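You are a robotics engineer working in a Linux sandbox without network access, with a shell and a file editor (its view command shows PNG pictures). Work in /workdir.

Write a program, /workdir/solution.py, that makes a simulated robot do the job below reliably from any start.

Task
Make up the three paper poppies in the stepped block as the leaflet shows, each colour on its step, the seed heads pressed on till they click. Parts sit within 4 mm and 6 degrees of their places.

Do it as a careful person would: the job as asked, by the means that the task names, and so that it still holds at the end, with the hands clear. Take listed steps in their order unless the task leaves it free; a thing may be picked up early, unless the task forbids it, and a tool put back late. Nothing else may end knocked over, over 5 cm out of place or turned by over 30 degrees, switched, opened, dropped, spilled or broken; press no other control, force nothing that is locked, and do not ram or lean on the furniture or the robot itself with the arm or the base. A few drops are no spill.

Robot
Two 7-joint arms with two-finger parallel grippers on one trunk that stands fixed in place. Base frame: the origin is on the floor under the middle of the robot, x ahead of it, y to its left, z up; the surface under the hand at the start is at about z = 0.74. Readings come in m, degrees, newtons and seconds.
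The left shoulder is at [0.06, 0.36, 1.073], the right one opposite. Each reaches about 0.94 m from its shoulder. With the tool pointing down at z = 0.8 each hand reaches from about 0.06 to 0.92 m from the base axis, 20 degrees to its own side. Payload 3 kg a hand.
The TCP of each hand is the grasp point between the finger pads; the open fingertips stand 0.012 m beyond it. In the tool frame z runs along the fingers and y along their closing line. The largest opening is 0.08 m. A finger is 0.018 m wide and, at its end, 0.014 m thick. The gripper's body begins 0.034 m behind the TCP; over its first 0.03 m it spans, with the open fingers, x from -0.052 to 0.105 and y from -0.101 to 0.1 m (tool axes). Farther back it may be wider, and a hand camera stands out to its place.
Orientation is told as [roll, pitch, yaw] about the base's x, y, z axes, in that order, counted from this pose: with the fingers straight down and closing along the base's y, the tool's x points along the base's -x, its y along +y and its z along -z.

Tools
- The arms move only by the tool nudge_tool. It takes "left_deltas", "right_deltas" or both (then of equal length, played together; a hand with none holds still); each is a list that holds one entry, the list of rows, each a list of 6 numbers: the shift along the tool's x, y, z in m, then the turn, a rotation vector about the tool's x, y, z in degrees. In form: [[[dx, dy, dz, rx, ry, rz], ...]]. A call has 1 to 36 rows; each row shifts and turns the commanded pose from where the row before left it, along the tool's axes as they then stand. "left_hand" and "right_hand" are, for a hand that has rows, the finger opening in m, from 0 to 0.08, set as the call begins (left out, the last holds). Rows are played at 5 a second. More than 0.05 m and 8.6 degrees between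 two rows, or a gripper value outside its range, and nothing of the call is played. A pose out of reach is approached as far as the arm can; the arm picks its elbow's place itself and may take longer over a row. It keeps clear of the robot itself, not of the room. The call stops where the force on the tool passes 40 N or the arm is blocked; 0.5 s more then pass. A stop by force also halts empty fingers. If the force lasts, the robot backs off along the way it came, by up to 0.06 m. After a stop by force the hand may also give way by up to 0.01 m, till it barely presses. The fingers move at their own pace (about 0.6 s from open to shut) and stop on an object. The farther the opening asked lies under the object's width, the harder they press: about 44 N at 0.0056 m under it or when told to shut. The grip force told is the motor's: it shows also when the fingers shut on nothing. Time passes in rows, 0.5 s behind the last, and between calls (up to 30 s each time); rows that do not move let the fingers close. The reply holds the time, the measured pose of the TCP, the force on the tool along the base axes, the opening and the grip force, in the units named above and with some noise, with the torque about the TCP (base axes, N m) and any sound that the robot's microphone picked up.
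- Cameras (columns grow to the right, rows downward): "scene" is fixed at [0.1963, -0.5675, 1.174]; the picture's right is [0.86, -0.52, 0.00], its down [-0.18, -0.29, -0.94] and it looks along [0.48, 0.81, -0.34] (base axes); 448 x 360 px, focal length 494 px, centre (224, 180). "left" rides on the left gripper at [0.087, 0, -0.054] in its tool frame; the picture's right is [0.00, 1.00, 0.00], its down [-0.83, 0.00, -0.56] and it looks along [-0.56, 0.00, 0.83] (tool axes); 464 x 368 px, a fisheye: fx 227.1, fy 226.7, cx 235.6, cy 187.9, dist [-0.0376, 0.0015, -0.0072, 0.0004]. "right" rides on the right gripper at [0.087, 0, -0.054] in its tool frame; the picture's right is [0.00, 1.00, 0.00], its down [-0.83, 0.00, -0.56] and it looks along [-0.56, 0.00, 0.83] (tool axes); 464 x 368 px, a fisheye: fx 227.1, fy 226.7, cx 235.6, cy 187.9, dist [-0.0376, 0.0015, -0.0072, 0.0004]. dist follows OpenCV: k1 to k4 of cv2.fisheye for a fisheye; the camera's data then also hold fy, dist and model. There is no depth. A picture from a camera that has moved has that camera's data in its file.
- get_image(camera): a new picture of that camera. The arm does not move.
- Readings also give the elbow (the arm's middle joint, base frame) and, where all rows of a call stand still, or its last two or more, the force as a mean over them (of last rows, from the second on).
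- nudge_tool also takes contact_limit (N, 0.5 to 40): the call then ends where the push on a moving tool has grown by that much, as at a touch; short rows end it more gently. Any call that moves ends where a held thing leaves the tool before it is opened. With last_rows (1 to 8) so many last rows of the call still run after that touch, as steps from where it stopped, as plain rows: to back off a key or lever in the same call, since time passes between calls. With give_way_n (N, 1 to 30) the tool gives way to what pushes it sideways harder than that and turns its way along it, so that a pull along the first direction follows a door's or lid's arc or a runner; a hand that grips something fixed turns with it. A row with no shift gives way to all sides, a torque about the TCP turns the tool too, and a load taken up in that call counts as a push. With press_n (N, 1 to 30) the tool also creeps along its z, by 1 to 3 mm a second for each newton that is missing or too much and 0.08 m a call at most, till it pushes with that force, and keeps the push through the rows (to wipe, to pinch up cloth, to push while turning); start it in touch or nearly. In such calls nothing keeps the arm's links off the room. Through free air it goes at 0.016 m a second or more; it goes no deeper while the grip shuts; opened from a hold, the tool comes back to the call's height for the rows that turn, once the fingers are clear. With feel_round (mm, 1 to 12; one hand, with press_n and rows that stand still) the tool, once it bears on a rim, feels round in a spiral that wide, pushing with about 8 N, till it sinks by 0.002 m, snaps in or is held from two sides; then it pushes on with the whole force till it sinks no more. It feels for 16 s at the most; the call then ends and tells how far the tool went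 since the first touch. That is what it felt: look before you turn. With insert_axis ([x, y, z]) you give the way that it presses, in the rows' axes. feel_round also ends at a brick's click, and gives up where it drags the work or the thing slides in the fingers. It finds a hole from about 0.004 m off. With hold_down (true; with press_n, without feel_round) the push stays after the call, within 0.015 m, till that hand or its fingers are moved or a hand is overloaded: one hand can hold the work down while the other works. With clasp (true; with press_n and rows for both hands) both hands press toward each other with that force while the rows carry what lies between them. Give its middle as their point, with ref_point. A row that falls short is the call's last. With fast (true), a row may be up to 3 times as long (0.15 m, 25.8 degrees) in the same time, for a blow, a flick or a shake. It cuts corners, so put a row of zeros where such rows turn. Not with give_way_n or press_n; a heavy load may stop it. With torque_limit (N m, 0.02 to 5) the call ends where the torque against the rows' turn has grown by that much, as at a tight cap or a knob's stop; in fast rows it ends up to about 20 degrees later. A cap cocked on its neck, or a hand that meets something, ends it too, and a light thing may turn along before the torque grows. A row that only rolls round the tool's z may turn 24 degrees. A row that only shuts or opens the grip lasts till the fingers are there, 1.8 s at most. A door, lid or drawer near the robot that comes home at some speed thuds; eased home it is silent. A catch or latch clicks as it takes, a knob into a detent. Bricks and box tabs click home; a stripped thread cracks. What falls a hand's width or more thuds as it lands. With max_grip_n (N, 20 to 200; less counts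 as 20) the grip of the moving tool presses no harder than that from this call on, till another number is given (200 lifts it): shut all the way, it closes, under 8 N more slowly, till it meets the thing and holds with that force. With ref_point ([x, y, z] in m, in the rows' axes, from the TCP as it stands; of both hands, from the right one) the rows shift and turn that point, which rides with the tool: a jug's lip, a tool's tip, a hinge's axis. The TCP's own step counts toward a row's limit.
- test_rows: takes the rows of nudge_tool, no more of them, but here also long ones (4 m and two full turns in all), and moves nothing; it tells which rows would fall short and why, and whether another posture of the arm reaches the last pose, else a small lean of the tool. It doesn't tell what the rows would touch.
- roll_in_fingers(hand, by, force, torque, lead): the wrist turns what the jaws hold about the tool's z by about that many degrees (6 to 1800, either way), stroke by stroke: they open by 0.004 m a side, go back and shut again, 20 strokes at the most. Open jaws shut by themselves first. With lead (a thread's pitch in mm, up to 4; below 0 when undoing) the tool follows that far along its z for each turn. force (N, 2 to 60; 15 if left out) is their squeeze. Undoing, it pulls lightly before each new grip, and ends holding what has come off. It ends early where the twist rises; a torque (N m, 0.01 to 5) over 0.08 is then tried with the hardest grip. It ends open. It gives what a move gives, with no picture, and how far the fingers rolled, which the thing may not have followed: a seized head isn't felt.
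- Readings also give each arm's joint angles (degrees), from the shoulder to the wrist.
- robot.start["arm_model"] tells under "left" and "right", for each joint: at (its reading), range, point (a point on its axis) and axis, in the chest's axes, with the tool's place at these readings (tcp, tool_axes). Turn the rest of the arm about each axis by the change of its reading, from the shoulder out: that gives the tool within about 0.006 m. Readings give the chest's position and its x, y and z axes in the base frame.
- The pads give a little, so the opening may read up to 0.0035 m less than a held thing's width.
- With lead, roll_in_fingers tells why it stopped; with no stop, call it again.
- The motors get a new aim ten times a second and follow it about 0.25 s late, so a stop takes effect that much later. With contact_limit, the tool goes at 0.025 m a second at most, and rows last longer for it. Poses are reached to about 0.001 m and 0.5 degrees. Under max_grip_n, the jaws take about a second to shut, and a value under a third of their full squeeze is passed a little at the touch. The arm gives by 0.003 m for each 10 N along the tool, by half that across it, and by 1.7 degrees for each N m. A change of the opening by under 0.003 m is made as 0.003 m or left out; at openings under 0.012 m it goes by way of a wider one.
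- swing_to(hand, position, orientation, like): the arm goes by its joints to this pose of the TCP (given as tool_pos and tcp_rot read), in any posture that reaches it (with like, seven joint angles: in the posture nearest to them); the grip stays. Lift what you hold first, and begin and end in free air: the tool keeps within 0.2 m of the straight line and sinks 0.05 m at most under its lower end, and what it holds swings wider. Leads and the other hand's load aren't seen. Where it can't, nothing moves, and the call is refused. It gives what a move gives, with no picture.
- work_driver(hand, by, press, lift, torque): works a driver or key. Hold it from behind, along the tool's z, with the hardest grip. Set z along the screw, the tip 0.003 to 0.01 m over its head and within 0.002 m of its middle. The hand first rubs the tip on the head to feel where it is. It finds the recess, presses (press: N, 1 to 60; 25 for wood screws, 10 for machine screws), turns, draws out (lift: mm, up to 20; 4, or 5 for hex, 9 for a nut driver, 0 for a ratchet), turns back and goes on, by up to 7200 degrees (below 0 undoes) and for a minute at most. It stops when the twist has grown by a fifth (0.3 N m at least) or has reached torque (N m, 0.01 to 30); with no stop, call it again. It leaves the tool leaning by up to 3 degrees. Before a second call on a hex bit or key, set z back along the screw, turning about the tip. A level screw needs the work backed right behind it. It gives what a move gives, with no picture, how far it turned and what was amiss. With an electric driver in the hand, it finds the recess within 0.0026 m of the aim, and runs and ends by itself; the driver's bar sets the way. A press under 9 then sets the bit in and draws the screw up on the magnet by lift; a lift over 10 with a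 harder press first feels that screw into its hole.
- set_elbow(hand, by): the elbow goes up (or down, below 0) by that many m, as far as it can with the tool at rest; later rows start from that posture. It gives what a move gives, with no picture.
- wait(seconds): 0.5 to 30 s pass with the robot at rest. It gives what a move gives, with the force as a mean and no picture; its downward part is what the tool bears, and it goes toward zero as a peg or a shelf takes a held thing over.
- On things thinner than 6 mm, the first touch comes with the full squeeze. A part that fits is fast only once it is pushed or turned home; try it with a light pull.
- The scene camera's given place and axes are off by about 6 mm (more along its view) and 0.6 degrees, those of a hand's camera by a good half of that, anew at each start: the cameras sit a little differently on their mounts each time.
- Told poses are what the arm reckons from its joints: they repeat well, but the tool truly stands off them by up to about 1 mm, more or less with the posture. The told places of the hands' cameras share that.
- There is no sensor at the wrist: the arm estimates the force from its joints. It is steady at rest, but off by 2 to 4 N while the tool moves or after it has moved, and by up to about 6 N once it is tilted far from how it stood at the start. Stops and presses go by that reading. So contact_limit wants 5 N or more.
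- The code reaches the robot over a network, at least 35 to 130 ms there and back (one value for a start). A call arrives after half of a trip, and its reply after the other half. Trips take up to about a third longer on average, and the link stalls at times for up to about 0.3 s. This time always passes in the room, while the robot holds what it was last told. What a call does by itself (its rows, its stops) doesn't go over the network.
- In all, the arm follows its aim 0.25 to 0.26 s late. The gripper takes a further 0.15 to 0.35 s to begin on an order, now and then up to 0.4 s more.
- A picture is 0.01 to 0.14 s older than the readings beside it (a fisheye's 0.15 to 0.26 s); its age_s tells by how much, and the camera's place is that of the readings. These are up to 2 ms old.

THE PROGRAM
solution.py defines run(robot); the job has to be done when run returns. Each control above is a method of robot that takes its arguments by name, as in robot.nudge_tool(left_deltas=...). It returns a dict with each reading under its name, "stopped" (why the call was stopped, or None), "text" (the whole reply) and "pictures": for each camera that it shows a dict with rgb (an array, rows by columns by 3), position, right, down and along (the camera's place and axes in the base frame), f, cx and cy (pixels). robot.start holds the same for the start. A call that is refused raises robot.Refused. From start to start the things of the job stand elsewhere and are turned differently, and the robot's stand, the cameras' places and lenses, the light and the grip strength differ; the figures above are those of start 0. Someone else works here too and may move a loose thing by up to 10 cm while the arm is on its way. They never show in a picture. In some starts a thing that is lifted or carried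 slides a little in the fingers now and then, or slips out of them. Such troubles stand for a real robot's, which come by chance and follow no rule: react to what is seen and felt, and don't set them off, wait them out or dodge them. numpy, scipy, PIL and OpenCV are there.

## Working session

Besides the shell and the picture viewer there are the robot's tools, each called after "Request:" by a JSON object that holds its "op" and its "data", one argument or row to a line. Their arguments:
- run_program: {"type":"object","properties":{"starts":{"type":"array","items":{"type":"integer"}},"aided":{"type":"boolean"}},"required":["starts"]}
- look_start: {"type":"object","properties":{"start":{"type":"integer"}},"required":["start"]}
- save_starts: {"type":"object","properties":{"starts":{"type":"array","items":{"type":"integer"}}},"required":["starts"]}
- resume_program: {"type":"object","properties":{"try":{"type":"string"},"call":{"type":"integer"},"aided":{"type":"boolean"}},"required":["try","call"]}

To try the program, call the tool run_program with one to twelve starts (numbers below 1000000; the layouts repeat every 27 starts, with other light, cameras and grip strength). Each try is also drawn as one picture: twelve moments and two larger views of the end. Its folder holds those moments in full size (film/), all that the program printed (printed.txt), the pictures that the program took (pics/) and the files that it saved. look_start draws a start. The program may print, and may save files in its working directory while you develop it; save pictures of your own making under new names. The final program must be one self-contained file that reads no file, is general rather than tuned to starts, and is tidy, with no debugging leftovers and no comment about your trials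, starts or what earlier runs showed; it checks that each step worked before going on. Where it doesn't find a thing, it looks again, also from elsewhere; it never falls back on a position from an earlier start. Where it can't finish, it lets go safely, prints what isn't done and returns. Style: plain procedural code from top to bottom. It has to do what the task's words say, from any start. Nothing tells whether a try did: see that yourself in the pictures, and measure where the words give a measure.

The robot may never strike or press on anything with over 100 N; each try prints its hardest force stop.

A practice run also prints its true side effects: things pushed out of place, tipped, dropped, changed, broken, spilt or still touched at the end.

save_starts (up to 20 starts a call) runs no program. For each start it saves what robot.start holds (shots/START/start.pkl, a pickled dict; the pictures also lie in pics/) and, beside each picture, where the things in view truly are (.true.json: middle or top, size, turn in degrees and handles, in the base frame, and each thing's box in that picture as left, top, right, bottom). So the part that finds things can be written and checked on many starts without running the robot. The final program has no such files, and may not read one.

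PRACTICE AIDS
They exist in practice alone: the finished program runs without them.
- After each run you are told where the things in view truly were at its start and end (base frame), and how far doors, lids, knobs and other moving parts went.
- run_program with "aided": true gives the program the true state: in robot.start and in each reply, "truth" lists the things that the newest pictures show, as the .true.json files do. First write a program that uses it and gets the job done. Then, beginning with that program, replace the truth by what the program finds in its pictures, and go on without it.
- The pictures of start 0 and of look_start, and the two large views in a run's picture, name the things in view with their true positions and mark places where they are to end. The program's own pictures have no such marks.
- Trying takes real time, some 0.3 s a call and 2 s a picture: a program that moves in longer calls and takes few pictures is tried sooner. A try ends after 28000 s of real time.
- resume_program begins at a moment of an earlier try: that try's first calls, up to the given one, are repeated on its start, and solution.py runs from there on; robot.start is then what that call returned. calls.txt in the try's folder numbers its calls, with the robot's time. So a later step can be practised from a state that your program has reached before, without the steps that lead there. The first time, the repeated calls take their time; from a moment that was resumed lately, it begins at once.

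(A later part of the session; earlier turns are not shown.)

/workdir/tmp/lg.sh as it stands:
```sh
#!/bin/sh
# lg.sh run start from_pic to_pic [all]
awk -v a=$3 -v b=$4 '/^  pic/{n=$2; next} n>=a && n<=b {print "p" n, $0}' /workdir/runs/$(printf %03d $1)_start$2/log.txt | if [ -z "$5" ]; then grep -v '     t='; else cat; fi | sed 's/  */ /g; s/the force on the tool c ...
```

```bash
cd /workdir && sed -n 301,600p dev/p5.py; cat dev/dbg.py
```

```text
    elif len(built) < 3:
        shape = PLANTED + [(carry(frame(UP * 0.05), SHAPES['collar'][0][0]), 'green')] * (len(built) - 1)
        pose, match = fit(shape, seat_of(job, 'stem', step), views, np.array([1.5, 1.5, 0.4]), np.array([1, 1, 0]))
        point = UP * PARTS['collar']['meets']
    else:
        guesses = [seat_of(job, built[2], step, spin=spin) for spin in (0, 24, 48)]
        pose, match = best_fit(SHAPES[built[2]][:-1], guesses, views, np.array([3, 3, 0.4]), np.array([1, 1, 20]),
                               about=frame(seat_of(job, 'head', step, 'meets')[:3, 3]))
        point = UP * (PARTS['large']['meets'] - PARTS['large']['seat'])
    if match < 0.4:
        job['surveyed'] = False
        raise Trouble(f'the {COLOURS[step]} flower is not where it was')
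    return carry(pose, point)


def clicked(job):
    return any('snap' in sound or 'click' in sound for sound in job['heard'])


def press_home(job, hand, top):
    """Presses a head on with the shut fingertips, in small steps till it clicks, and eases off."""
    touch = frame(top + UP * 0.012, tool(job, hand)[:3, :3])
    set_fingers(job, hand, 0)
    move(job, hand, shifted(touch, UP * 0.02))
    settle(job, hand, shifted(touch, UP * 0.006))
    resting = job['reply'][hand + '_contact_force'][2]

    def push(by):
        pose = tool(job, hand)
        goal = shifted(pose, [*(top[:2] - pose[:2, 3]) / 2, -by])
        play(job, hand, rows_through(hand, [pose, goal], 0.0015) + STILL * 2)
        job['aim'][hand] = tool(job, hand)
        return job['reply'][hand + '_contact_force'][2] - resting

    for _ in range(20):
        force = push(0.002)
        if clicked(job) or force > 34 or tool(job, hand)[2, 3] < touch[2, 3] - 0.008:
            break
    for _ in range(8):
        if force > 2:
            force = push(-0.004)
    move(job, hand, shifted(touch, UP * 0.035), step=0.01, opening=0.03)
    return clicked(job)


def off_turn(job, kind, step, pose):
    """Degrees by which a part has to be turned on its stem to sit as the leaflet shows; stems and heads are round."""
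    if kind in ('stem', 'head'):
        return 0
    seats = [seat_of(job, kind, step, spin=spin) for spin in facts(kind)['spins']]
    return min((heading(pose[:3, :3].T @ seat[:3, 0]) for seat in seats), key=abs)


def check_seated(job, kind, step):
    """The pose of a part that should sit on its stem, from two places over it, or else from a third."""
    outer, hand = recipe(step)[2] if kind.startswith('small') else kind, job['builder']
    shape = {'stem': PLANTED, 'head': PALE_END}.get(outer, SHAPES[outer])
    seat, above = seat_of(job, outer, step), job['aim'][hand]
    guesses = [seat_of(job, outer, step, spin=spin) for spin in (0, 24, -24)]
    views = [look(job, hand)]
    for aside in (-0.025, 0.025):
        move(job, hand, above @ frame([0, aside, 0]))
        views = [views[-1], look(job, hand)]
        pose, match = best_fit(shape, guesses, views, np.array([2, 2, 2]), np.array([2, 2, 15]))
        if match > 0.4 and np.linalg.norm(pose[:3, 3] - seat[:3, 3]) < 0.006 and angle(pose[:3, 2], UP) < 8:
            pose, shows = (pose, 1) if kind == outer else inner_cup(pose, views)
            if shows > 0.025:
                return pose
    raise Trouble(f'the {kind} does not sit on the {COLOURS[step]} flower')


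def set_straight(job, part, step, release, axis):
    """Turns back a part that has spun as it was let go. The hand grips again at that height, a collar by the stem."""
    kind, hand, how = part['kind'], job['builder'], facts(part['kind'])
    around = surroundings(things_there(job, but_step=step))
    for _ in range(4):
        miss = off_turn(job, kind, step, part['pose'])
        if abs(miss) < 3.2:
            return
        ways = [[spun(release, axis, aside + by) for by in (0, miss)] for aside in (0, -15, 15, -30, 30, -45, 45)]
        ratings = [min(rate(job, hand, pose, how['loose'], around) for pose in way) for way in ways]
        start, end = ways[np.argmax(np.round(ratings))]
        move(job, hand, shifted(start, UP * 0.045))
        if feel_to(job, hand, shifted(start, -UP * 0.0013)) > 0.003:
            raise Trouble(f'something is in the way at the {kind}')
        try:
            set_fingers(job, hand, how['shut'], how['force'])
            move(job, hand, shifted(start, UP * 0.003), shifted(end, UP * 0.003), step=0.01)
            settle(job, hand, end)
        finally:
            set_fingers(job, hand, how['loose'])
        move(job, hand, shifted(end, UP * 0.045), step=0.01)
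        part['pose'] = check_seated(job, kind, step)
    if abs(off_turn(job, kind, step, part['pose'])) > 5:
        job['undone'].append(f'the {kind} of the {COLOURS[step]} flower is not turned as the leaflet shows')


def sight(job, step, entry, slide):
    """Measures the held part and finds its mouth, from two places over it."""
    held = job['held']
    hand = held['hand']
    over = shifted(entry, UP * 0.026) @ np.linalg.inv(squared(held['kind'], held['pose']))
    views = []
    for aside in (-0.025, 0.025):
        go = travel if apart(tool(job, hand), over) > 0.03 or tool(job, hand)[2, 3] > CRUISE - 0.01 else move
        go(job, hand, over @ frame([0, aside, 0]))
        views.append(look(job, hand))
    check_hold(job)
    measure_hold(job, views, slide)
    return find_mouth(job, step, [hide_things(view, [{**held, 'pose': view['tool'] @ held['pose']}]) for view in views])


def foot(job):
    return in_hand(job)[0]['pose'][:3, 3]


def steer(job, point):
    """Shifts the held part's foot to a point; that may take a few goes, since the wrist sticks a little."""
    hand = job['held']['hand']
    for _ in range(3):
        if np.linalg.norm((point - foot(job)) * [1, 1, 0.3]) > 0.35 * MM:
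            move(job, hand, shifted(job['aim'][hand], point - foot(job)), step=0.01)


def slip_on(job, step, mouth, offsets):
    """Tries to lower the held part from over its mouth to where it is let go; returns whether it got there.

    At the tight place it is only pushed 4 mm on, which the arm's give turns into a light tap if it is off.
    The tap tells the foot's true height, and the next one is made at the next offset.
    A cup must hang free when it is let go, or it spins what it bears on: so its rise from the table counts too.
    """
    held = job['held']
    hand, how = held['hand'], facts(held['kind'])
    tight, end = (mouth + UP * (how[place] - how['meets']) for place in ('tight', 'let_go'))
    rise = HOLES[step, 2] - PARTS['stem']['meets'] + how['let_go']
    lowest = held['taken_at'][2, 3] + rise if held['kind'].startswith(CUPS) else TABLE

    def lower_to(height):
        drop = min(foot(job)[2] - height, tool(job, hand)[2, 3] - lowest)
        feel_to(job, hand, shifted(job['aim'][hand], -UP * drop))
        return foot(job)[2] - height < 0.004

    if how['tight'] < how['meets'] and not lower_to(tight[2] + 0.003):
        return False
    for offset in offsets:
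        steer(job, tight + offset + UP * 0.003)
        over = job['aim'][hand]
        pushed = shifted(over, UP * (tight[2] - 0.004 - foot(job)[2]))
        stopped = play(job, hand, rows_through(hand, [over, pushed], 0.002) + STILL * 2)
        job['aim'][hand] = tool(job, hand) if stopped else pushed
        if foot(job)[2] < tight[2] - 0.002 and lower_to(end[2]):
            return True
        early = foot(job)[2] - tight[2]
        if stopped or not holds(job) or not -0.005 < early < 0.008:
            break
        held['pose'] = shifted(held['pose'], -early * UP @ tool(job, hand)[:3, :3])
        move(job, hand, shifted(over, UP * early), step=0.01)
    return False


def put_on(job, step):
    held = job['held']
    kind, hand, how = held['kind'], held['hand'], facts(held['kind'])
    rating, spin = best_spin(job, kind, step, held['pose'], surroundings(things_there(job, but_step=step)))
    if rating == -np.inf:
        held['for_building'] = kind in ('stem', 'head')
        raise Trouble(f'the hand cannot bring the {kind} to its place')
    entry, (rounds, taps) = seat_of(job, kind, step, 'meets', spin), how['taps']
    park(job, OTHER[hand])
    job['heard'].clear()
    for k in range(rounds):
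        mouth = sight(job, step, entry, 0.3 if k else 1)
        over = frame(mouth + UP * 0.003, entry[:3, :3]) @ np.linalg.inv(held['pose'])
        move(job, hand, shifted(over, UP * 0.015))
        move(job, hand, over, step=0.01)
        if slip_on(job, step, mouth, how['play'] * SPIRAL[k * taps:][:taps]):
            break
        move(job, hand, shifted(tool(job, hand), UP * (mouth[2] + 0.02 - foot(job)[2])), step=0.01)
    else:
        held['for_building'] = kind in ('stem', 'head')
        raise Trouble(f'the {kind} does not go on')
    check_hold(job)
    if len(job['built'][step]) < 3:
        measure_hold(job, [look(job, hand)])
        if np.linalg.norm((foot(job) - mouth)[:2]) > 0.006:
            raise Trouble(f'the {kind} went past its place')
    miss = off_turn(job, kind, step, in_hand(job)[0]['pose'])
    if abs(miss) > 1.5:
        move(job, hand, spun(job['aim'][hand], foot(job), miss))
    release, axis = tool(job, hand), foot(job)
    set_fingers(job, hand, how['loose'])
    job['held'] = None
    move(job, hand, shifted(release, UP * 0.045), step=0.01)
    pose = check_seated(job, kind, step)
    job['built'][step].append(kind)
    set_straight(job, {'kind': kind, 'pose': pose}, step, release, axis)
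    if kind == 'head':
        top = mouth + UP * (0.0305 + how['seat'] + 0.0015 - how['meets'])
        if not any(press_home(job, hand, top) for _ in range(2)):
            job['undone'].append(f'the head of the {COLOURS[step]} flower did not click')


def add_part(job, kind, step, ahead):
    if not job['surveyed']:
        survey(job)
    if job['held'] and not job['held']['for_building']:
        set_down(job)
    for _ in range(3):
        if not job['held'] and ahead:
            make_room(job, kind)
        if not job['held']:
            fetch(job, kind, step)
    if not job['held']:
        raise Trouble(f'no hand can get at the {kind}')
    if job['held']['hand'] != job['builder']:
        hand_over(job)
    put_on(job, step)


def recover(job):
    """Lifts the hands clear after a trouble. With nothing in hand, the table has to be looked over anew."""
    for hand in SIDE:
        head_for(job, hand, [aloft(hand, tool(job, hand))], 0.015)
    if job['held'] and not holds(job):
        job['held'] = None
    if not job['held']:
        job['surveyed'] = False


def build(job, kind, step):
    """Adds a part, with new attempts after troubles; returns whether it is on."""
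    for attempt in range(6):
        try:
            add_part(job, kind, step, attempt < 3)
            return True
        except (Trouble, job['robot'].Refused) as trouble:
            print(f'{kind}: {trouble}')
            recover(job)
            if kind in job['built'][step]:
                job['undone'].append(f'the {kind} of the {COLOURS[step]} flower may not be home')
                return True
    return False


def clear_away(job):
    """Puts back what is still held, and takes the hands out of the way."""
    try:
        if job['held']:
            park(job, OTHER[job['held']['hand']])
            let_go(job, job['held']['taken_at'])
        for hand in SIDE:
            park(job, hand)
    except (Trouble, job['robot'].Refused) as trouble:
        job['undone'].append(f'the hands are not clear: {trouble}')


def run(robot):
    job = {'robot': robot, 'reply': robot.start, 'heard': [], 'mount': {}, 'wood': {}, 'surveyed': False,
           'loose': [], 'fixtures': [], 'unknown': [], 'tried': [], 'held': None, 'moves': Counter(),
           'built': [[], [], []], 'undone': []}
    job['aim'] = {hand: tool(job, hand) for hand in SIDE}
    for layer, step in ((layer, step) for layer in range(5) for step in (2, 1, 0)):
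        kind = recipe(step)[layer]
        if not build(job, kind, step):
            job['undone'].append(f'the {kind} of the {COLOURS[step]} flower is not on, nor what comes after it')
            break
    clear_away(job)
    print('Not done: ' + '; '.join(job['undone']) if job['undone'] else 'The three poppies are made up.')


# ================================================================ DEV ONLY
import pickle, time, sys
np.set_printoptions(precision=1, suppress=True, linewidth=200)
LOG = open('log.txt', 'w'); DBG = {'n': 0, 'truth': None, 'calls': 0}
def log(*a):
    print(*a, file=LOG); LOG.flush()
def wrap(name, before=None, after=None):
    f = globals()[name]
    def g(*a, **k):
        if before: before(*a, **k)
        r = f(*a, **k)
        if after: after(r, *a, **k)
        return r
    globals()[name] = g
def tkind(t):
    n = t['name']
    return n.replace(' petal cup', '') if 'cup' in n else n.split()[-1]
def snapshot(job, hand):
    r = job['robot'].get_image(camera=hand); p = r['pictures'][hand]
    DBG['n'] += 1; DBG['truth'] = r.get('truth')
    st = {k: v for k, v in job['reply'].items() if k not in ('pictures', 'truth')}
    keep = {k: v for k, v in job.items() if k in ('mount', 'wood', 'held', 'built', 'block', 'loose', 'fixtures', 'builder')}
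    pickle.dump({'pic': p, 'truth': r.get('truth'), 'state': st, 'hand': hand, 'job': keep, 'why': [f.name for f in __import__('traceback').extract_stack()][-5:]}, open('p%03d.pkl' % DBG['n'], 'wb'))
    log('  pic', DBG['n'], hand)
    return p
def vs(kind, pose):
    if not DBG['truth']: return ''
    c = carry(pose, UP * {'stem': .0685, 'collar': .011, 'head': .0155, 'large': .0145, 'small': .0135}.get(kind.split()[0], .027))
    ts = [t for t in DBG['truth'] if tkind(t) == kind]
    if not ts: return 'no truth'
    t = min(ts, key=lambda t: np.linalg.norm(c - t['centre']))
    ax = pose[:3, 2] if kind == 'head' else pose[:3, 0]
    return f"est-true {(c - t['centre']) * 1000} tilt {angle(pose[:3, 2], UP):.1f}/{t['tilt']} yaw {heading(ax):.0f}/{t['yaw']}"
def a_play(r, job, hand, rows, opening=None, **o):
    DBG['calls'] += 1
    rp = job['reply']
    ex = [l for l in rp['text'].split('\n') if not l.startswith(('left_', 'right_', 'chest', 'time_s', 'pictures', 'left joints', 'right joints', 'stopped in'))]
    log(f"    t={rp['time_s']:.0f} {hand[0]} n={len(rows)} {[f.name for f in __import__('traceback').extract_stack() if f.name not in ('g','head_for','a_play')][-1]}", np.array(rp[hand + '_tool_pos']) * 1000, rp[hand + '_tcp_rot'], 'F', rp[hand + '_contact_force'], 'op', rp[hand + '_opening'], (r or '')[:110], ex or '')
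wrap('play', after=a_play)
def a_fit(r, *a, **k): DBG['match'] = r[1]
wrap('fit', after=a_fit); wrap('best_fit', after=a_fit); wrap('fit_resting', after=a_fit)
def a_rest(r, *a, **k): DBG['best'] = max(DBG.get('best', 0), r[1])
wrap('fit_resting', after=a_rest)
wrap('close_look', lambda *a: DBG.update(best=0), after=lambda r, part, views: log(f"  close {part['kind']} v{len(views)} m{max(DBG['match'], DBG['best']):.2f} moved {(r[:3, 3] - part['pose'][:3, 3]) * 1000}", vs(part['kind'], r)))
def b_hold(job, views, *a): DBG['h0'] = squared(job['held']['kind'], job['held']['pose'])
def a_hold(r, job, views, *a):
    h = job['held']; d = h['pose'][:3, 3] - DBG['h0'][:3, 3]
    log(f"  hold {h['kind']} m{DBG['match']:.2f} at {h['pose'][:3, 3] * 1000} change {d * 1000} {angle(h['pose'][:3, 2], DBG['h0'][:3, 2]):.1f}deg", vs(h['kind'], tool(job, h['hand']) @ h['pose']))
wrap('measure_hold', b_hold, a_hold)
wrap('find_mouth', after=lambda r, job, step, views: log(f"  mouth m{DBG['match']:.2f} {r * 1000} off nominal {(r - seat_of(job, job['held']['kind'], step, 'meets')[:3, 3]) * 1000}"))
wrap('check_seated', after=lambda r, job, kind, step: log(f"  seated m{DBG['match']:.2f}", kind, vs(kind, r), 'miss %.1f' % off_turn(job, kind, step, r)))
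def b_slip(job, step, mouth, offsets): DBG['taps'] = 0
def a_steer(r, job, point): DBG['taps'] = DBG.get('taps', 0) + 1; DBG['off'] = (foot(job) - point) * 1000
wrap('steer', after=a_steer)
wrap('slip_on', b_slip, lambda r, job, step, mouth, offsets: log('  probe', job['held']['kind'].split()[0], r, 'taps', DBG['taps'], 'off', offsets[min(DBG['taps'], len(offsets)) - 1][:2] * 1000, 'err', DBG['off'], 'z %.1f' % ((foot(job)[2] - mouth[2]) * 1000)))
wrap('take_up', lambda job, part, rated, b: log(f"TAKE {part['kind']} at {part['pose'][:3, 3] * 1000} build={b}", [(round(float(r), 1), h[0], round(heading(p[:3, 1]) - 90), round(angle(p[:3, 2], -UP))) for r, h, p in rated[:3]]))
wrap('put_on', lambda job, step: log('PUT', job['held']['kind'], step, 'call', DBG['calls']))
wrap('set_down', lambda job: log('DOWN', job['held']['kind']))
wrap('hand_over', lambda job: log('OVER'))
wrap('feel_to', after=lambda r, job, hand, goal: log(f'  feel short {(tool(job, hand)[:3, 3] - goal[:3, 3]) * 1000}'))
wrap('survey', lambda job: log('SURVEY'), lambda r, job: log('SURVEYED', len(job['loose']), 'of', len(still_needed(job)), [np.round((job['mount'][h] - CAMERA)[:3, 3] * 1000, 1) for h in SIDE]))
_init = Trouble.__init__
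Trouble.__init__ = lambda self, m: (log('TROUBLE', m, 'match', DBG.get('match')), _init(self, m))[1]
wrap('run', after=lambda r, robot: print('cpu', round(time.process_time()), 'pics', DBG['n'], 'calls', DBG['calls']))


wrap('press_home', after=lambda r, job, *a: log('  pressed', r, job['heard']))
def resumed(robot):
    job = {'robot': robot, 'reply': robot.start, 'heard': [], 'unknown': [], 'tried': [], 'moves': Counter(), 'undone': [], 'surveyed': True,
           'bare': np.ones(GRID.shape[:2], bool)}
    job.update(pickle.loads(JOB))
    job['unknown'] = [np.zeros(GRID.shape[:2], np.float32)] * 4
    job['aim'] = {hand: tool(job, hand) for hand in SIDE}
    return job
def tr(kinds, near=None):
    return [(tkind(t), tuple(int(round(c * 1000)) for c in t['centre']), int(t['yaw']), t['tilt']) for t in DBG['truth']
            if tkind(t).startswith(kinds) and (near is None or np.linalg.norm(t['centre'][:2] - near[:2]) < .05)]
```

```bash
cd /workdir && tmp/lg.sh 50 122 20 200 | head -120; cat tmp/off.py
```

```text
p20 close stem v2 m0.72 moved [-0. 0.1 0.1] est-true [-1.7 1.8 0.7] tilt 0.2/0 yaw -0/-91.0
p20 PUT stem 1 call 42
p22 hold stem m0.99 at [ 21.4 -0.2 109.3] change [-1. -0.2 0.6] 0.6deg est-true [-1.2 0.5 -0.4] tilt 0.7/0 yaw 21/-70.0
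p22 mouth m1.00 [651.1 277.9 780.4] off nominal [-0.5 0.2 -0. ]
p22 feel short [ 0.2 -0.4 0.6]
p22 probe stem True taps 1 off [0. 0.] err [-0.1 0.1 0.3] z -22.4
p23 hold stem m0.72 at [ 21.9 -0.1 109. ] change [ 0.5 -0.1 -0.3] 0.3deg est-true [-1.8 1. -0.3] tilt 0.4/1 yaw 21/-70.0
p25 seated m0.94 stem est-true [-0.3 -0.8 -1.9] tilt 0.9/0 yaw 115/-70.0 miss 0.0
p25 TAKE stem at [770. -63.7 745.9] build=True [(3.2, 'l', -45, 12), (3.1, 'l', -60, 12), (3.0, 'l', -75, 12)]
p26 close stem v1 m0.73 moved [-2.8 0.6 0. ] est-true [-2.7 1.9 0.4] tilt 0.1/0 yaw -0/-91.0
p26 feel short [ 0. 0.2 -0.4]
p27 close stem v2 m0.74 moved [0.1 0. 0.3] est-true [-2.7 2. 0.7] tilt 0.1/0 yaw -0/-91.0
p27 PUT stem 0 call 61
p29 hold stem m0.97 at [ 21.6 0.1 110.5] change [-0.7 0.1 1.4] 0.5deg est-true [-2. 1.2 0.8] tilt 0.5/0 yaw -9/-99.0
p29 mouth m1.00 [661.1 184.1 791.8] off nominal [-0.1 -0.2 -0. ]
p29 feel short [ 0.5 -0.2 2.7]
p29 probe stem True taps 1 off [0. 0.] err [0.2 0.1 0.1] z -21.0
p30 hold stem m0.74 at [ 23.6 0.4 110.1] change [ 1.9 0.4 -0.4] 1.0deg est-true [-1.6 1.6 0.3] tilt 1.2/2 yaw -9/-99.0
p32 seated m0.94 stem est-true [-0.7 -1.2 -1.6] tilt 1.2/0 yaw 131/-99.0 miss 0.0
p32 TAKE head at [840.5 -21.6 749. ] build=False [(-0.1, 'r', -158, 26), (-0.6, 'r', -175, 27), (-1.3, 'r', -142, 27)]
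p33 close head v1 m0.86 moved [ 0.7 -0.6 -0. ] est-true [ 0.6 -0.4 -0.1] tilt 90.0/90 yaw 22/22.0
p33 feel short [-0.7 -0.2 -0.3]
p34 close head v2 m0.62 moved [-0.2 -0.1 0.2] est-true [ 0.5 -0.7 0.2] tilt 90.0/90 yaw 21/22.0
p34 TROUBLE the right hand did not get there: stopped in row 5 (right hand): the held thing left the tool; the commanded pose is now the measured one match 0.6179775
p34 SURVEY
p67 SURVEYED 11 of 12 [array([ 5.7, 4.5, -4.5]), array([-0.8, 2.2, 3.2])]
p67 TAKE head at [540.4 145.9 748.8] build=False [(2.6, 'r', 31, 12), (2.6, 'l', -149, 12), (2.5, 'l', 31, 12)]
p68 close head v1 m0.98 moved [-0.7 -0.3 -0. ] est-true [-1. -0.8 -0.3] tilt 90.0/90 yaw 10/10.0
p68 feel short [ 0.6 -0.1 -0.6]
p69 close head v2 m0.89 moved [-0.5 0.2 0.1] est-true [-1.5 -0.8 -0.1] tilt 90.0/90 yaw 9/10.0
p69 DOWN head
p69 feel short [-0.6 -0.5 -0.3]
p70 close head v1 m0.95 moved [ 5.2 -1.7 0.1] est-true [ 0.2 -1.3 -0. ] tilt 90.0/90 yaw 75/165.0
p70 TAKE collar at [481. 358.3 739.7] build=True [(3.9, 'l', -116, 0), (3.9, 'l', 34, 0), (3.9, 'l', -131, 0)]
p71 close collar v1 m0.92 moved [1. 0.3 0.5] est-true [0. 0.6 0.1] tilt 0.0/0 yaw 49/-131.0
p71 feel short [ 0.6 0.1 -0.5]
p72 close collar v2 m0.89 moved [ 0.1 0. -0.2] est-true [ 0.1 0.7 -0.1] tilt 0.0/0 yaw 49/-131.0
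p72 PUT collar 2 call 141
p74 hold collar m0.74 at [ 0.3 0. 19.1] change [0.1 0. 0.3] 0.4deg est-true [ 0.1 -0.2 -0.5] tilt 0.4/0 yaw 110/-71.0
p74 mouth m0.92 [641.4 371.2 881.6] off nominal [ 0.2 0.2 -0.1]
p74 feel short [ 0.1 -0. 0. ]
p74 feel short [ 0.5 -0.2 0.3]
p74 probe collar True taps 1 off [0. 0.] err [ 0.2 -0. -0.2] z -46.9
p75 hold collar m0.88 at [ 0.2 0. 19.2] change [-0.1 0. 0.1] 0.3deg est-true [-0.1 -0. -0.4] tilt 0.5/0 yaw 115/-64.0
p77 seated m0.68 collar est-true [-0.2 -0.8 -1.8] tilt 1.3/0 yaw 115/-64.0 miss 1.0
p77 TAKE collar at [578.4 86.4 739.7] build=True [(3.8, 'l', 5, 0), (3.6, 'l', -175, 0), (2.8, 'l', -160, 0)]
p78 close collar v1 m0.94 moved [-1.6 0.5 0.3] est-true [-2.2 -0.1 -0. ] tilt 0.0/0 yaw 5/-175.0
p78 feel short [0.4 0.3 0.4]
p79 close collar v2 m0.93 moved [ 0. -0. 0.] est-true [-2.2 -0.2 0. ] tilt 0.0/0 yaw 4/-175.0
p79 PUT collar 1 call 159
p81 hold collar m0.65 at [-0.4 -0. 19.5] change [-0. -0. 0.1] 0.4deg est-true [ 0.5 -0. 0.5] tilt 0.7/0 yaw -137/43.0
p81 mouth m0.91 [651.6 277.2 893.6] off nominal [-0.1 -0.4 -0.1]
p81 feel short [-0. 0.1 -0.2]
p81 feel short [-0.2 -0.1 -0.5]
p81 probe collar True taps 14 off [ 1.1 -0.3] err [-0.2 0.2 0.4] z -47.3
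p82 hold collar m0.80 at [-0.2 0. 19.3] change [0.1 0. 0.1] 0.6deg est-true [0.4 0. 0.1] tilt 0.6/1 yaw -137/43.0
p84 seated m0.80 collar est-true [-0.8 -0.8 -2.1] tilt 1.2/0 yaw 46/46.0 miss -2.2
p84 TAKE collar at [690.5 489.8 739.9] build=True [(2.9, 'l', -64, 0), (2.5, 'l', 86, 0), (2.3, 'l', -259, 0)]
p85 close collar v1 m0.94 moved [-0.4 1.1 -0.1] est-true [-0.9 0.9 -0.1] tilt 0.0/0 yaw 101/101.0
p85 feel short [-0.4 0.1 -0.5]
p86 close collar v2 m0.91 moved [ 0.2 -0.1 -0. ] est-true [-0.7 0.9 -0.1] tilt 0.0/0 yaw 101/101.0
p86 PUT collar 0 call 244
p88 hold collar m0.71 at [ 0.7 0. 23. ] change [0.2 0. 3.5] 0.0deg est-true [-1.8 -0.3 0.1] tilt 0.1/0 yaw 124/124.0
p88 mouth m0.90 [661.5 184.8 905.7] off nominal [-0.7 0.6 0. ]
p88 feel short [-0.3 -0.5 0.4]
p88 feel short [ 0.3 -0.1 -0.4]
p88 probe collar True taps 1 off [0. 0.] err [-0.1 -0.3 0.5] z -46.8
p89 hold collar m0.96 at [ 0.7 0. 23.1] change [-0. 0. 0.1] 0.1deg est-true [-1.3 0.4 -0.3] tilt 0.1/0 yaw 132/132.0
p91 seated m0.70 collar est-true [-0.4 -0.2 -1.8] tilt 1.0/0 yaw 131/132.0 miss 0.0
p91 TAKE large pink at [789. 497.4 739.6] build=True [(3.0, 'l', -45, 0), (3.0, 'l', -60, 0), (3.0, 'l', -255, 0)]
p92 close large pink v1 m0.96 moved [-1.7 2.1 -0.3] est-true [-1.7 0.5 -0.2] tilt 0.0/0 yaw 53/-17.0
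p92 feel short [ 0.5 -0.5 -0.2]
p93 close large pink v2 m0.80 moved [-0.2 -0.2 0.3] est-true [-1.9 0.3 0.1] tilt 0.0/0 yaw 55/-17.0
p93 PUT large pink 2 call 265
p95 hold large pink m0.87 at [-0.9 0.2 31.9] change [-1.1 0.2 0.2] 0.5deg est-true [ 0.2 0.5 -0.7] tilt 0.4/0 yaw 25/-48.0
p95 mouth m0.61 [641.3 371.9 881.5] off nominal [ 0.2 0.9 -0.1]
p95 feel short [ 0.4 0.5 -0.2]
p95 probe large True taps 1 off [0. 0.] err [0.5 0.3 0.3] z -23.3
p96 hold large pink m0.84 at [-1.2 0.3 32.1] change [-0.2 0.3 0.2] 0.1deg est-true [ 0.1 0.5 -1.5] tilt 0.3/0 yaw 25/-49.0
p98 seated m0.97 large pink est-true [-0.4 0.3 0.7] tilt 0.0/0 yaw 95/-48.0 miss 1.8
p98 TAKE large yellow at [504.6 484.9 738.9] build=True [(4.0, 'l', -30, 0), (4.0, 'l', -45, 0), (4.0, 'l', -15, 0)]
p99 close large yellow v1 m0.97 moved [-0.1 -0.4 0.3] est-true [-0.5 -0.5 -0.4] tilt 0.0/0 yaw 112/-30.0
p99 feel short [0.3 0.1 0.3]
p100 close large yellow v2 m0.90 moved [-0.2 0.1 0.4] est-true [-0.8 -0.4 0. ] tilt 0.0/0 yaw 113/-30.0
p100 PUT large yellow 1 call 287
p102 hold large yellow m0.82 at [ 0.6 0. 30.5] change [ 0.3 0. -0.6] 0.3deg est-true [-1.1 0.2 -0.1] tilt 0.4/0 yaw 97/-46.0
p102 mouth m0.80 [651.9 277.9 893.7] off nominal [0.3 0.3 0.1]
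p102 feel short [ 0.1 0.1 -0.1]
p102 probe large True taps 1 off [0. 0.] err [-0.3 0.1 0.1] z -22.3
p103 hold large yellow m0.83 at [ 0.7 0. 30.5] change [ 0.1 0. -0. ] 0.0deg est-true [-1.1 0.1 -0.1] tilt 0.2/0 yaw 97/-47.0
p105 seated m0.92 large yellow est-true [-0.8 -0.4 0.1] tilt 0.2/0 yaw 97/-47.0 miss -0.3
p105 TAKE large orange at [663.4 -54.4 739.3] build=True [(3.9, 'l', -90, 0), (3.9, 'l', -105, 0), (3.9, 'l', -60, 0)]
p106 close large orange v1 m0.97 moved [-0.3 1.1 -0.1] est-true [ 0. 0.7 -0.3] tilt 0.0/0 yaw 54/-90.0
p106 feel short [-0. 0.2 -0.7]
p107 close large orange v2 m0.90 moved [0. 0.1 0.3] est-true [0.1 0.8 0.1] tilt 0.0/0 yaw 53/-90.0
p107 PUT large orange 0 call 304
p109 hold large orange m0.77 at [ 0.4 0. 30.1] change [ 0.4 0. -0.8] 0.8deg est-true [-1.8 0.6 -0.1] tilt 0.9/0 yaw 96/-47.0
p109 mouth m0.62 [661.8 185.1 905.6] off nominal [-0.4 1. -0. ]
p109 feel short [-0.1 -0. 0.5]
p109 probe large True taps 1 off [0. 0.] err [-0.4 0.9 -0.5] z -21.8
p110 hold large orange m0.88 at [ 0.4 0.1 30.1] change [ 0. 0.1 -0. ] 0.1deg est-true [-1.5 0.7 0.3] tilt 0.1/1 yaw 96/-47.0
p112 seated m0.94 large orange est-true [-1. 0.2 0.7] tilt 0.7/0 yaw 96/-47.0 miss 0.2
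p112 TAKE small pink at [533.4 -48.6 739.6] build=True [(4.0, 'l', -105, 0), (4.0, 'l', -90, 0), (4.0, 'l', -120, 0)]
p113 close small pink v1 m0.93 moved [-0.7 1.4 -0.2] est-true [-0.3 0.8 -0.1] tilt 0.0/0 yaw -33/-34.0
p113 feel short [ 0.7 -0.1 0.5]
p114 close small pink v2 m0.87 moved [ 0.1 -0.5 -0.2] est-true [-0.1 0.3 -0.3] tilt 0.0/0 yaw -33/-34.0
p114 PUT small pink 2 call 324
p116 hold small pink m0.76 at [ 0.1 -0.2 29.6] change [ 0.3 -0.2 -0.8] 1.1deg est-true [-1.1 -0.6 -0.2] tilt 1.0/0 yaw 48/41.0
p116 mouth m0.97 [641.1 371.6 882.6] off nominal [-0.1 0.7 1. ]
p116 feel short [-0. 0.4 -0.1]
p116 probe small True taps 1 off [0. 0.] err [0.2 0.2 0.1] z -15.4
p118 seated m0.91 small pink est-true [-0.8 0.1 0.4] tilt 0.1/0 yaw 120/28.0 miss 12.6
p118 feel short [-0.2 0.4 -0.6]
p120 seated m0.90 small pink est-true [-0.9 -0.7 0.1] tilt 0.2/0 yaw 130/39.0 miss 2.6
p120 TAKE small yellow at [413. 183.6 739.7] build=True [(4.0, 'l', -75, 0), (4.0, 'l', -60, 0), (4.0, 'l', -90, 0)]
p121 close small yellow v1 m0.97 moved [0.4 0.6 0.3] est-true [-0.6 0.2 0.5] tilt 0.0/0 yaw 117/-63.0
p121 feel short [ 0.2 -0.1 0. ]
p122 close small yellow v2 m0.92 moved [-0. -0.1 -0. ] est-true [-0.7 0.2 0.4] tilt 0.0/0 yaw 117/-63.0
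p122 PUT small yellow 1 call 349
p124 hold small yellow m0.80 at [-0.1 -0.1 30. ] change [-0.2 -0.1 -0.1] 0.3deg est-true [-1.2 0.6 -0.4] tilt 0.3/1 yaw 135/-47.0
import sys,os,pickle; sys.path[:0]=['/workdir/dev','/workdir/tmp']
import glob
for f in sorted(glob.glob('/workdir/dev/p[1-9].py')): exec(compile(open(f).read(),f,'exec'))
np.set_printoptions(precision=2,suppress=True,linewidth=200)
def ld(f): return pickle.load(open(f,'rb'))
def toolpose(st,h): return frame(st[h+'_tool_pos'],turn('xyz',st[h+'_tcp_rot'])@np.diag([-1.,1,-1]))
def woodof(pic): return np.median(pic['rgb'][20:200,90:380].reshape(-1,3).astype(np.float32),0)
def draw(view,items,span=None,n=400,gain=150):
    """zoom on items [(shape,pose)]"""
    allp=np.vstack([carry(p,q) for s,p in items[:1] for q,_ in s]);uv=project(view,allp)
    c=(uv.min(0)+uv.max(0))/2;span=span or max(uv.max(0)-uv.min(0))*1.15+10;sc=n/span
    u,v=np.meshgrid(np.arange(n),np.arange(n))
    m=np.stack([c[0]-(u-n/2)/sc,c[1]-(v-n/2)/sc],-1).astype(np.float32)
    im=cv2.remap(view['rgb'],m[...,0],m[...,1],cv2.INTER_CUBIC)
    im=np.ascontiguousarray(np.clip(im*[1.17,1,.75]*gain,0,255).astype(np.uint8)[:,:,::-1])
    for s,p in items:
        P,N,px,off=edges(s,p,view,2.5)
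        for q,o in zip(project(view,P),off):
            x=((c-q)*sc+n/2).round().astype(int)
            cv2.circle(im,tuple(int(a) for a in x),1,(255,255,0) if abs(o)<1.5 else (0,0,255),-1)
    return im
def tile(I,cols,out='/workdir/tmp/z.png'):
    I=list(I)
    while len(I)%cols: I.append(np.zeros_like(I[0]))
    cv2.imwrite(out,np.vstack([np.hstack(I[i:i+cols]) for i in range(0,len(I),cols)]))
def txt(im,t): cv2.putText(im,str(t),(2,16),0,.5,(0,255,255),1);return im
def dpose(a,b):
    d=np.linalg.inv(a)@b;return np.r_[d[:3,3]*1000,Rotation.from_matrix(d[:3,:3]).as_rotvec(degrees=True)]
def kind(t):
    n=t['name']
    return n.replace(' petal cup','') if 'cup' in n else n.split()[-1]
def truepose(t):
    k=kind(t);c=np.array(t['centre']);z0=t['foot_top_z'][0]
    if k=='head' and t['tilt']>45:
        R=turn('z',t['yaw'])@turn('y',90);return frame(c-R[:,2]*.0155,R)
    return frame([c[0],c[1],z0],turn('z',t['yaw']))
def descend(cost,x,step=.5,rounds=3):
    x=np.array(x,float);c=cost(x)
    for r in range(rounds):
        for i in range(len(x)):
            for sg in(1,-1):
                ok=False
                while True:
                    y=x.copy();y[i]+=sg*step;d=cost(y)
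                    if d<c: x,c,ok=y,d,True
                    else: break
                if ok: break
        step*=.6
    return x,c
def ecost(o,cap=2.5): return np.minimum(np.nan_to_num(o,nan=cap)**2,cap*cap)
def surveyviews(run,pat='s*.pkl'):
    D=[ld(f) for f in sorted(glob.glob(f'/workdir/runs/{run}/{pat}'))];V=[];TR={}
    for h,ds in(('left',D[:6]),('right',D[6:])):
        wood=woodof(ds[0]['pic']);M,q=camera_mount([d['pic'] for d in ds],wood)
        for d in ds:
            T=toolpose(d['state'],h);V.append(hide(make_view(d['pic'],T@M,wood),finger_pieces(.08)+PALM,T))
            for t in d['truth']: TR[t['name'],tuple(t['centre'])]=t
    return V,list(TR.values())
def report(k,found,TR):
    o=[]
    for p,q in found:
        ts=[t for t in TR if kind(t)==k];c=middle(k,p)
        t=min(ts,key=lambda t:np.linalg.norm(c[:2]-t['centre'][:2]));e=np.linalg.norm(c[:2]-t['centre'][:2])*1000
        ax=p[:3,2] if k=='head' else p[:3,0];per={'collar':180}.get(k,360)
        ye=(heading(ax)-t['yaw']+per/2)%per-per/2 if k in('head','collar','block') else 0
        o.append(f'{q:.2f}/{e:.1f}mm/{ye:.0f}' if e<15 else f'[{q:.2f} FALSE {c[0]:.2f},{c[1]:.2f}]')
    return f'{k}: '+'  '.join(o)

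def rdir(run):
    return glob.glob(f'/workdir/runs/{run[0]:03d}_start{run[1]}' if isinstance(run,tuple) else f'/workdir/runs/{run:03d}_start*')[0]
def pk(run,n):
    return ld(f'{rdir(run)}/p{n:03d}.pkl')
def vw(run,n,job=None):
    d=pk(run,n);job=job or d['job'];h=d['hand']
    return view_of(job,h,d['pic'],toolpose(d['state'],h),d['state'][h+'_opening'])
def raw(run,ns,cols=3,sc=1.2):
    I=[]
    for n in ns:
        d=pk(run,n);i=cv2.resize(d['pic']['rgb'][::-1,::-1,::-1],None,fx=sc,fy=sc,interpolation=cv2.INTER_CUBIC)
        i=np.clip(i*(150/np.percentile(i,80)),0,255).astype(np.uint8)
        I.append(txt(np.ascontiguousarray(i),f"{n} {d['hand']} {d['why'][-3]}"))
    tile(I,cols)
```

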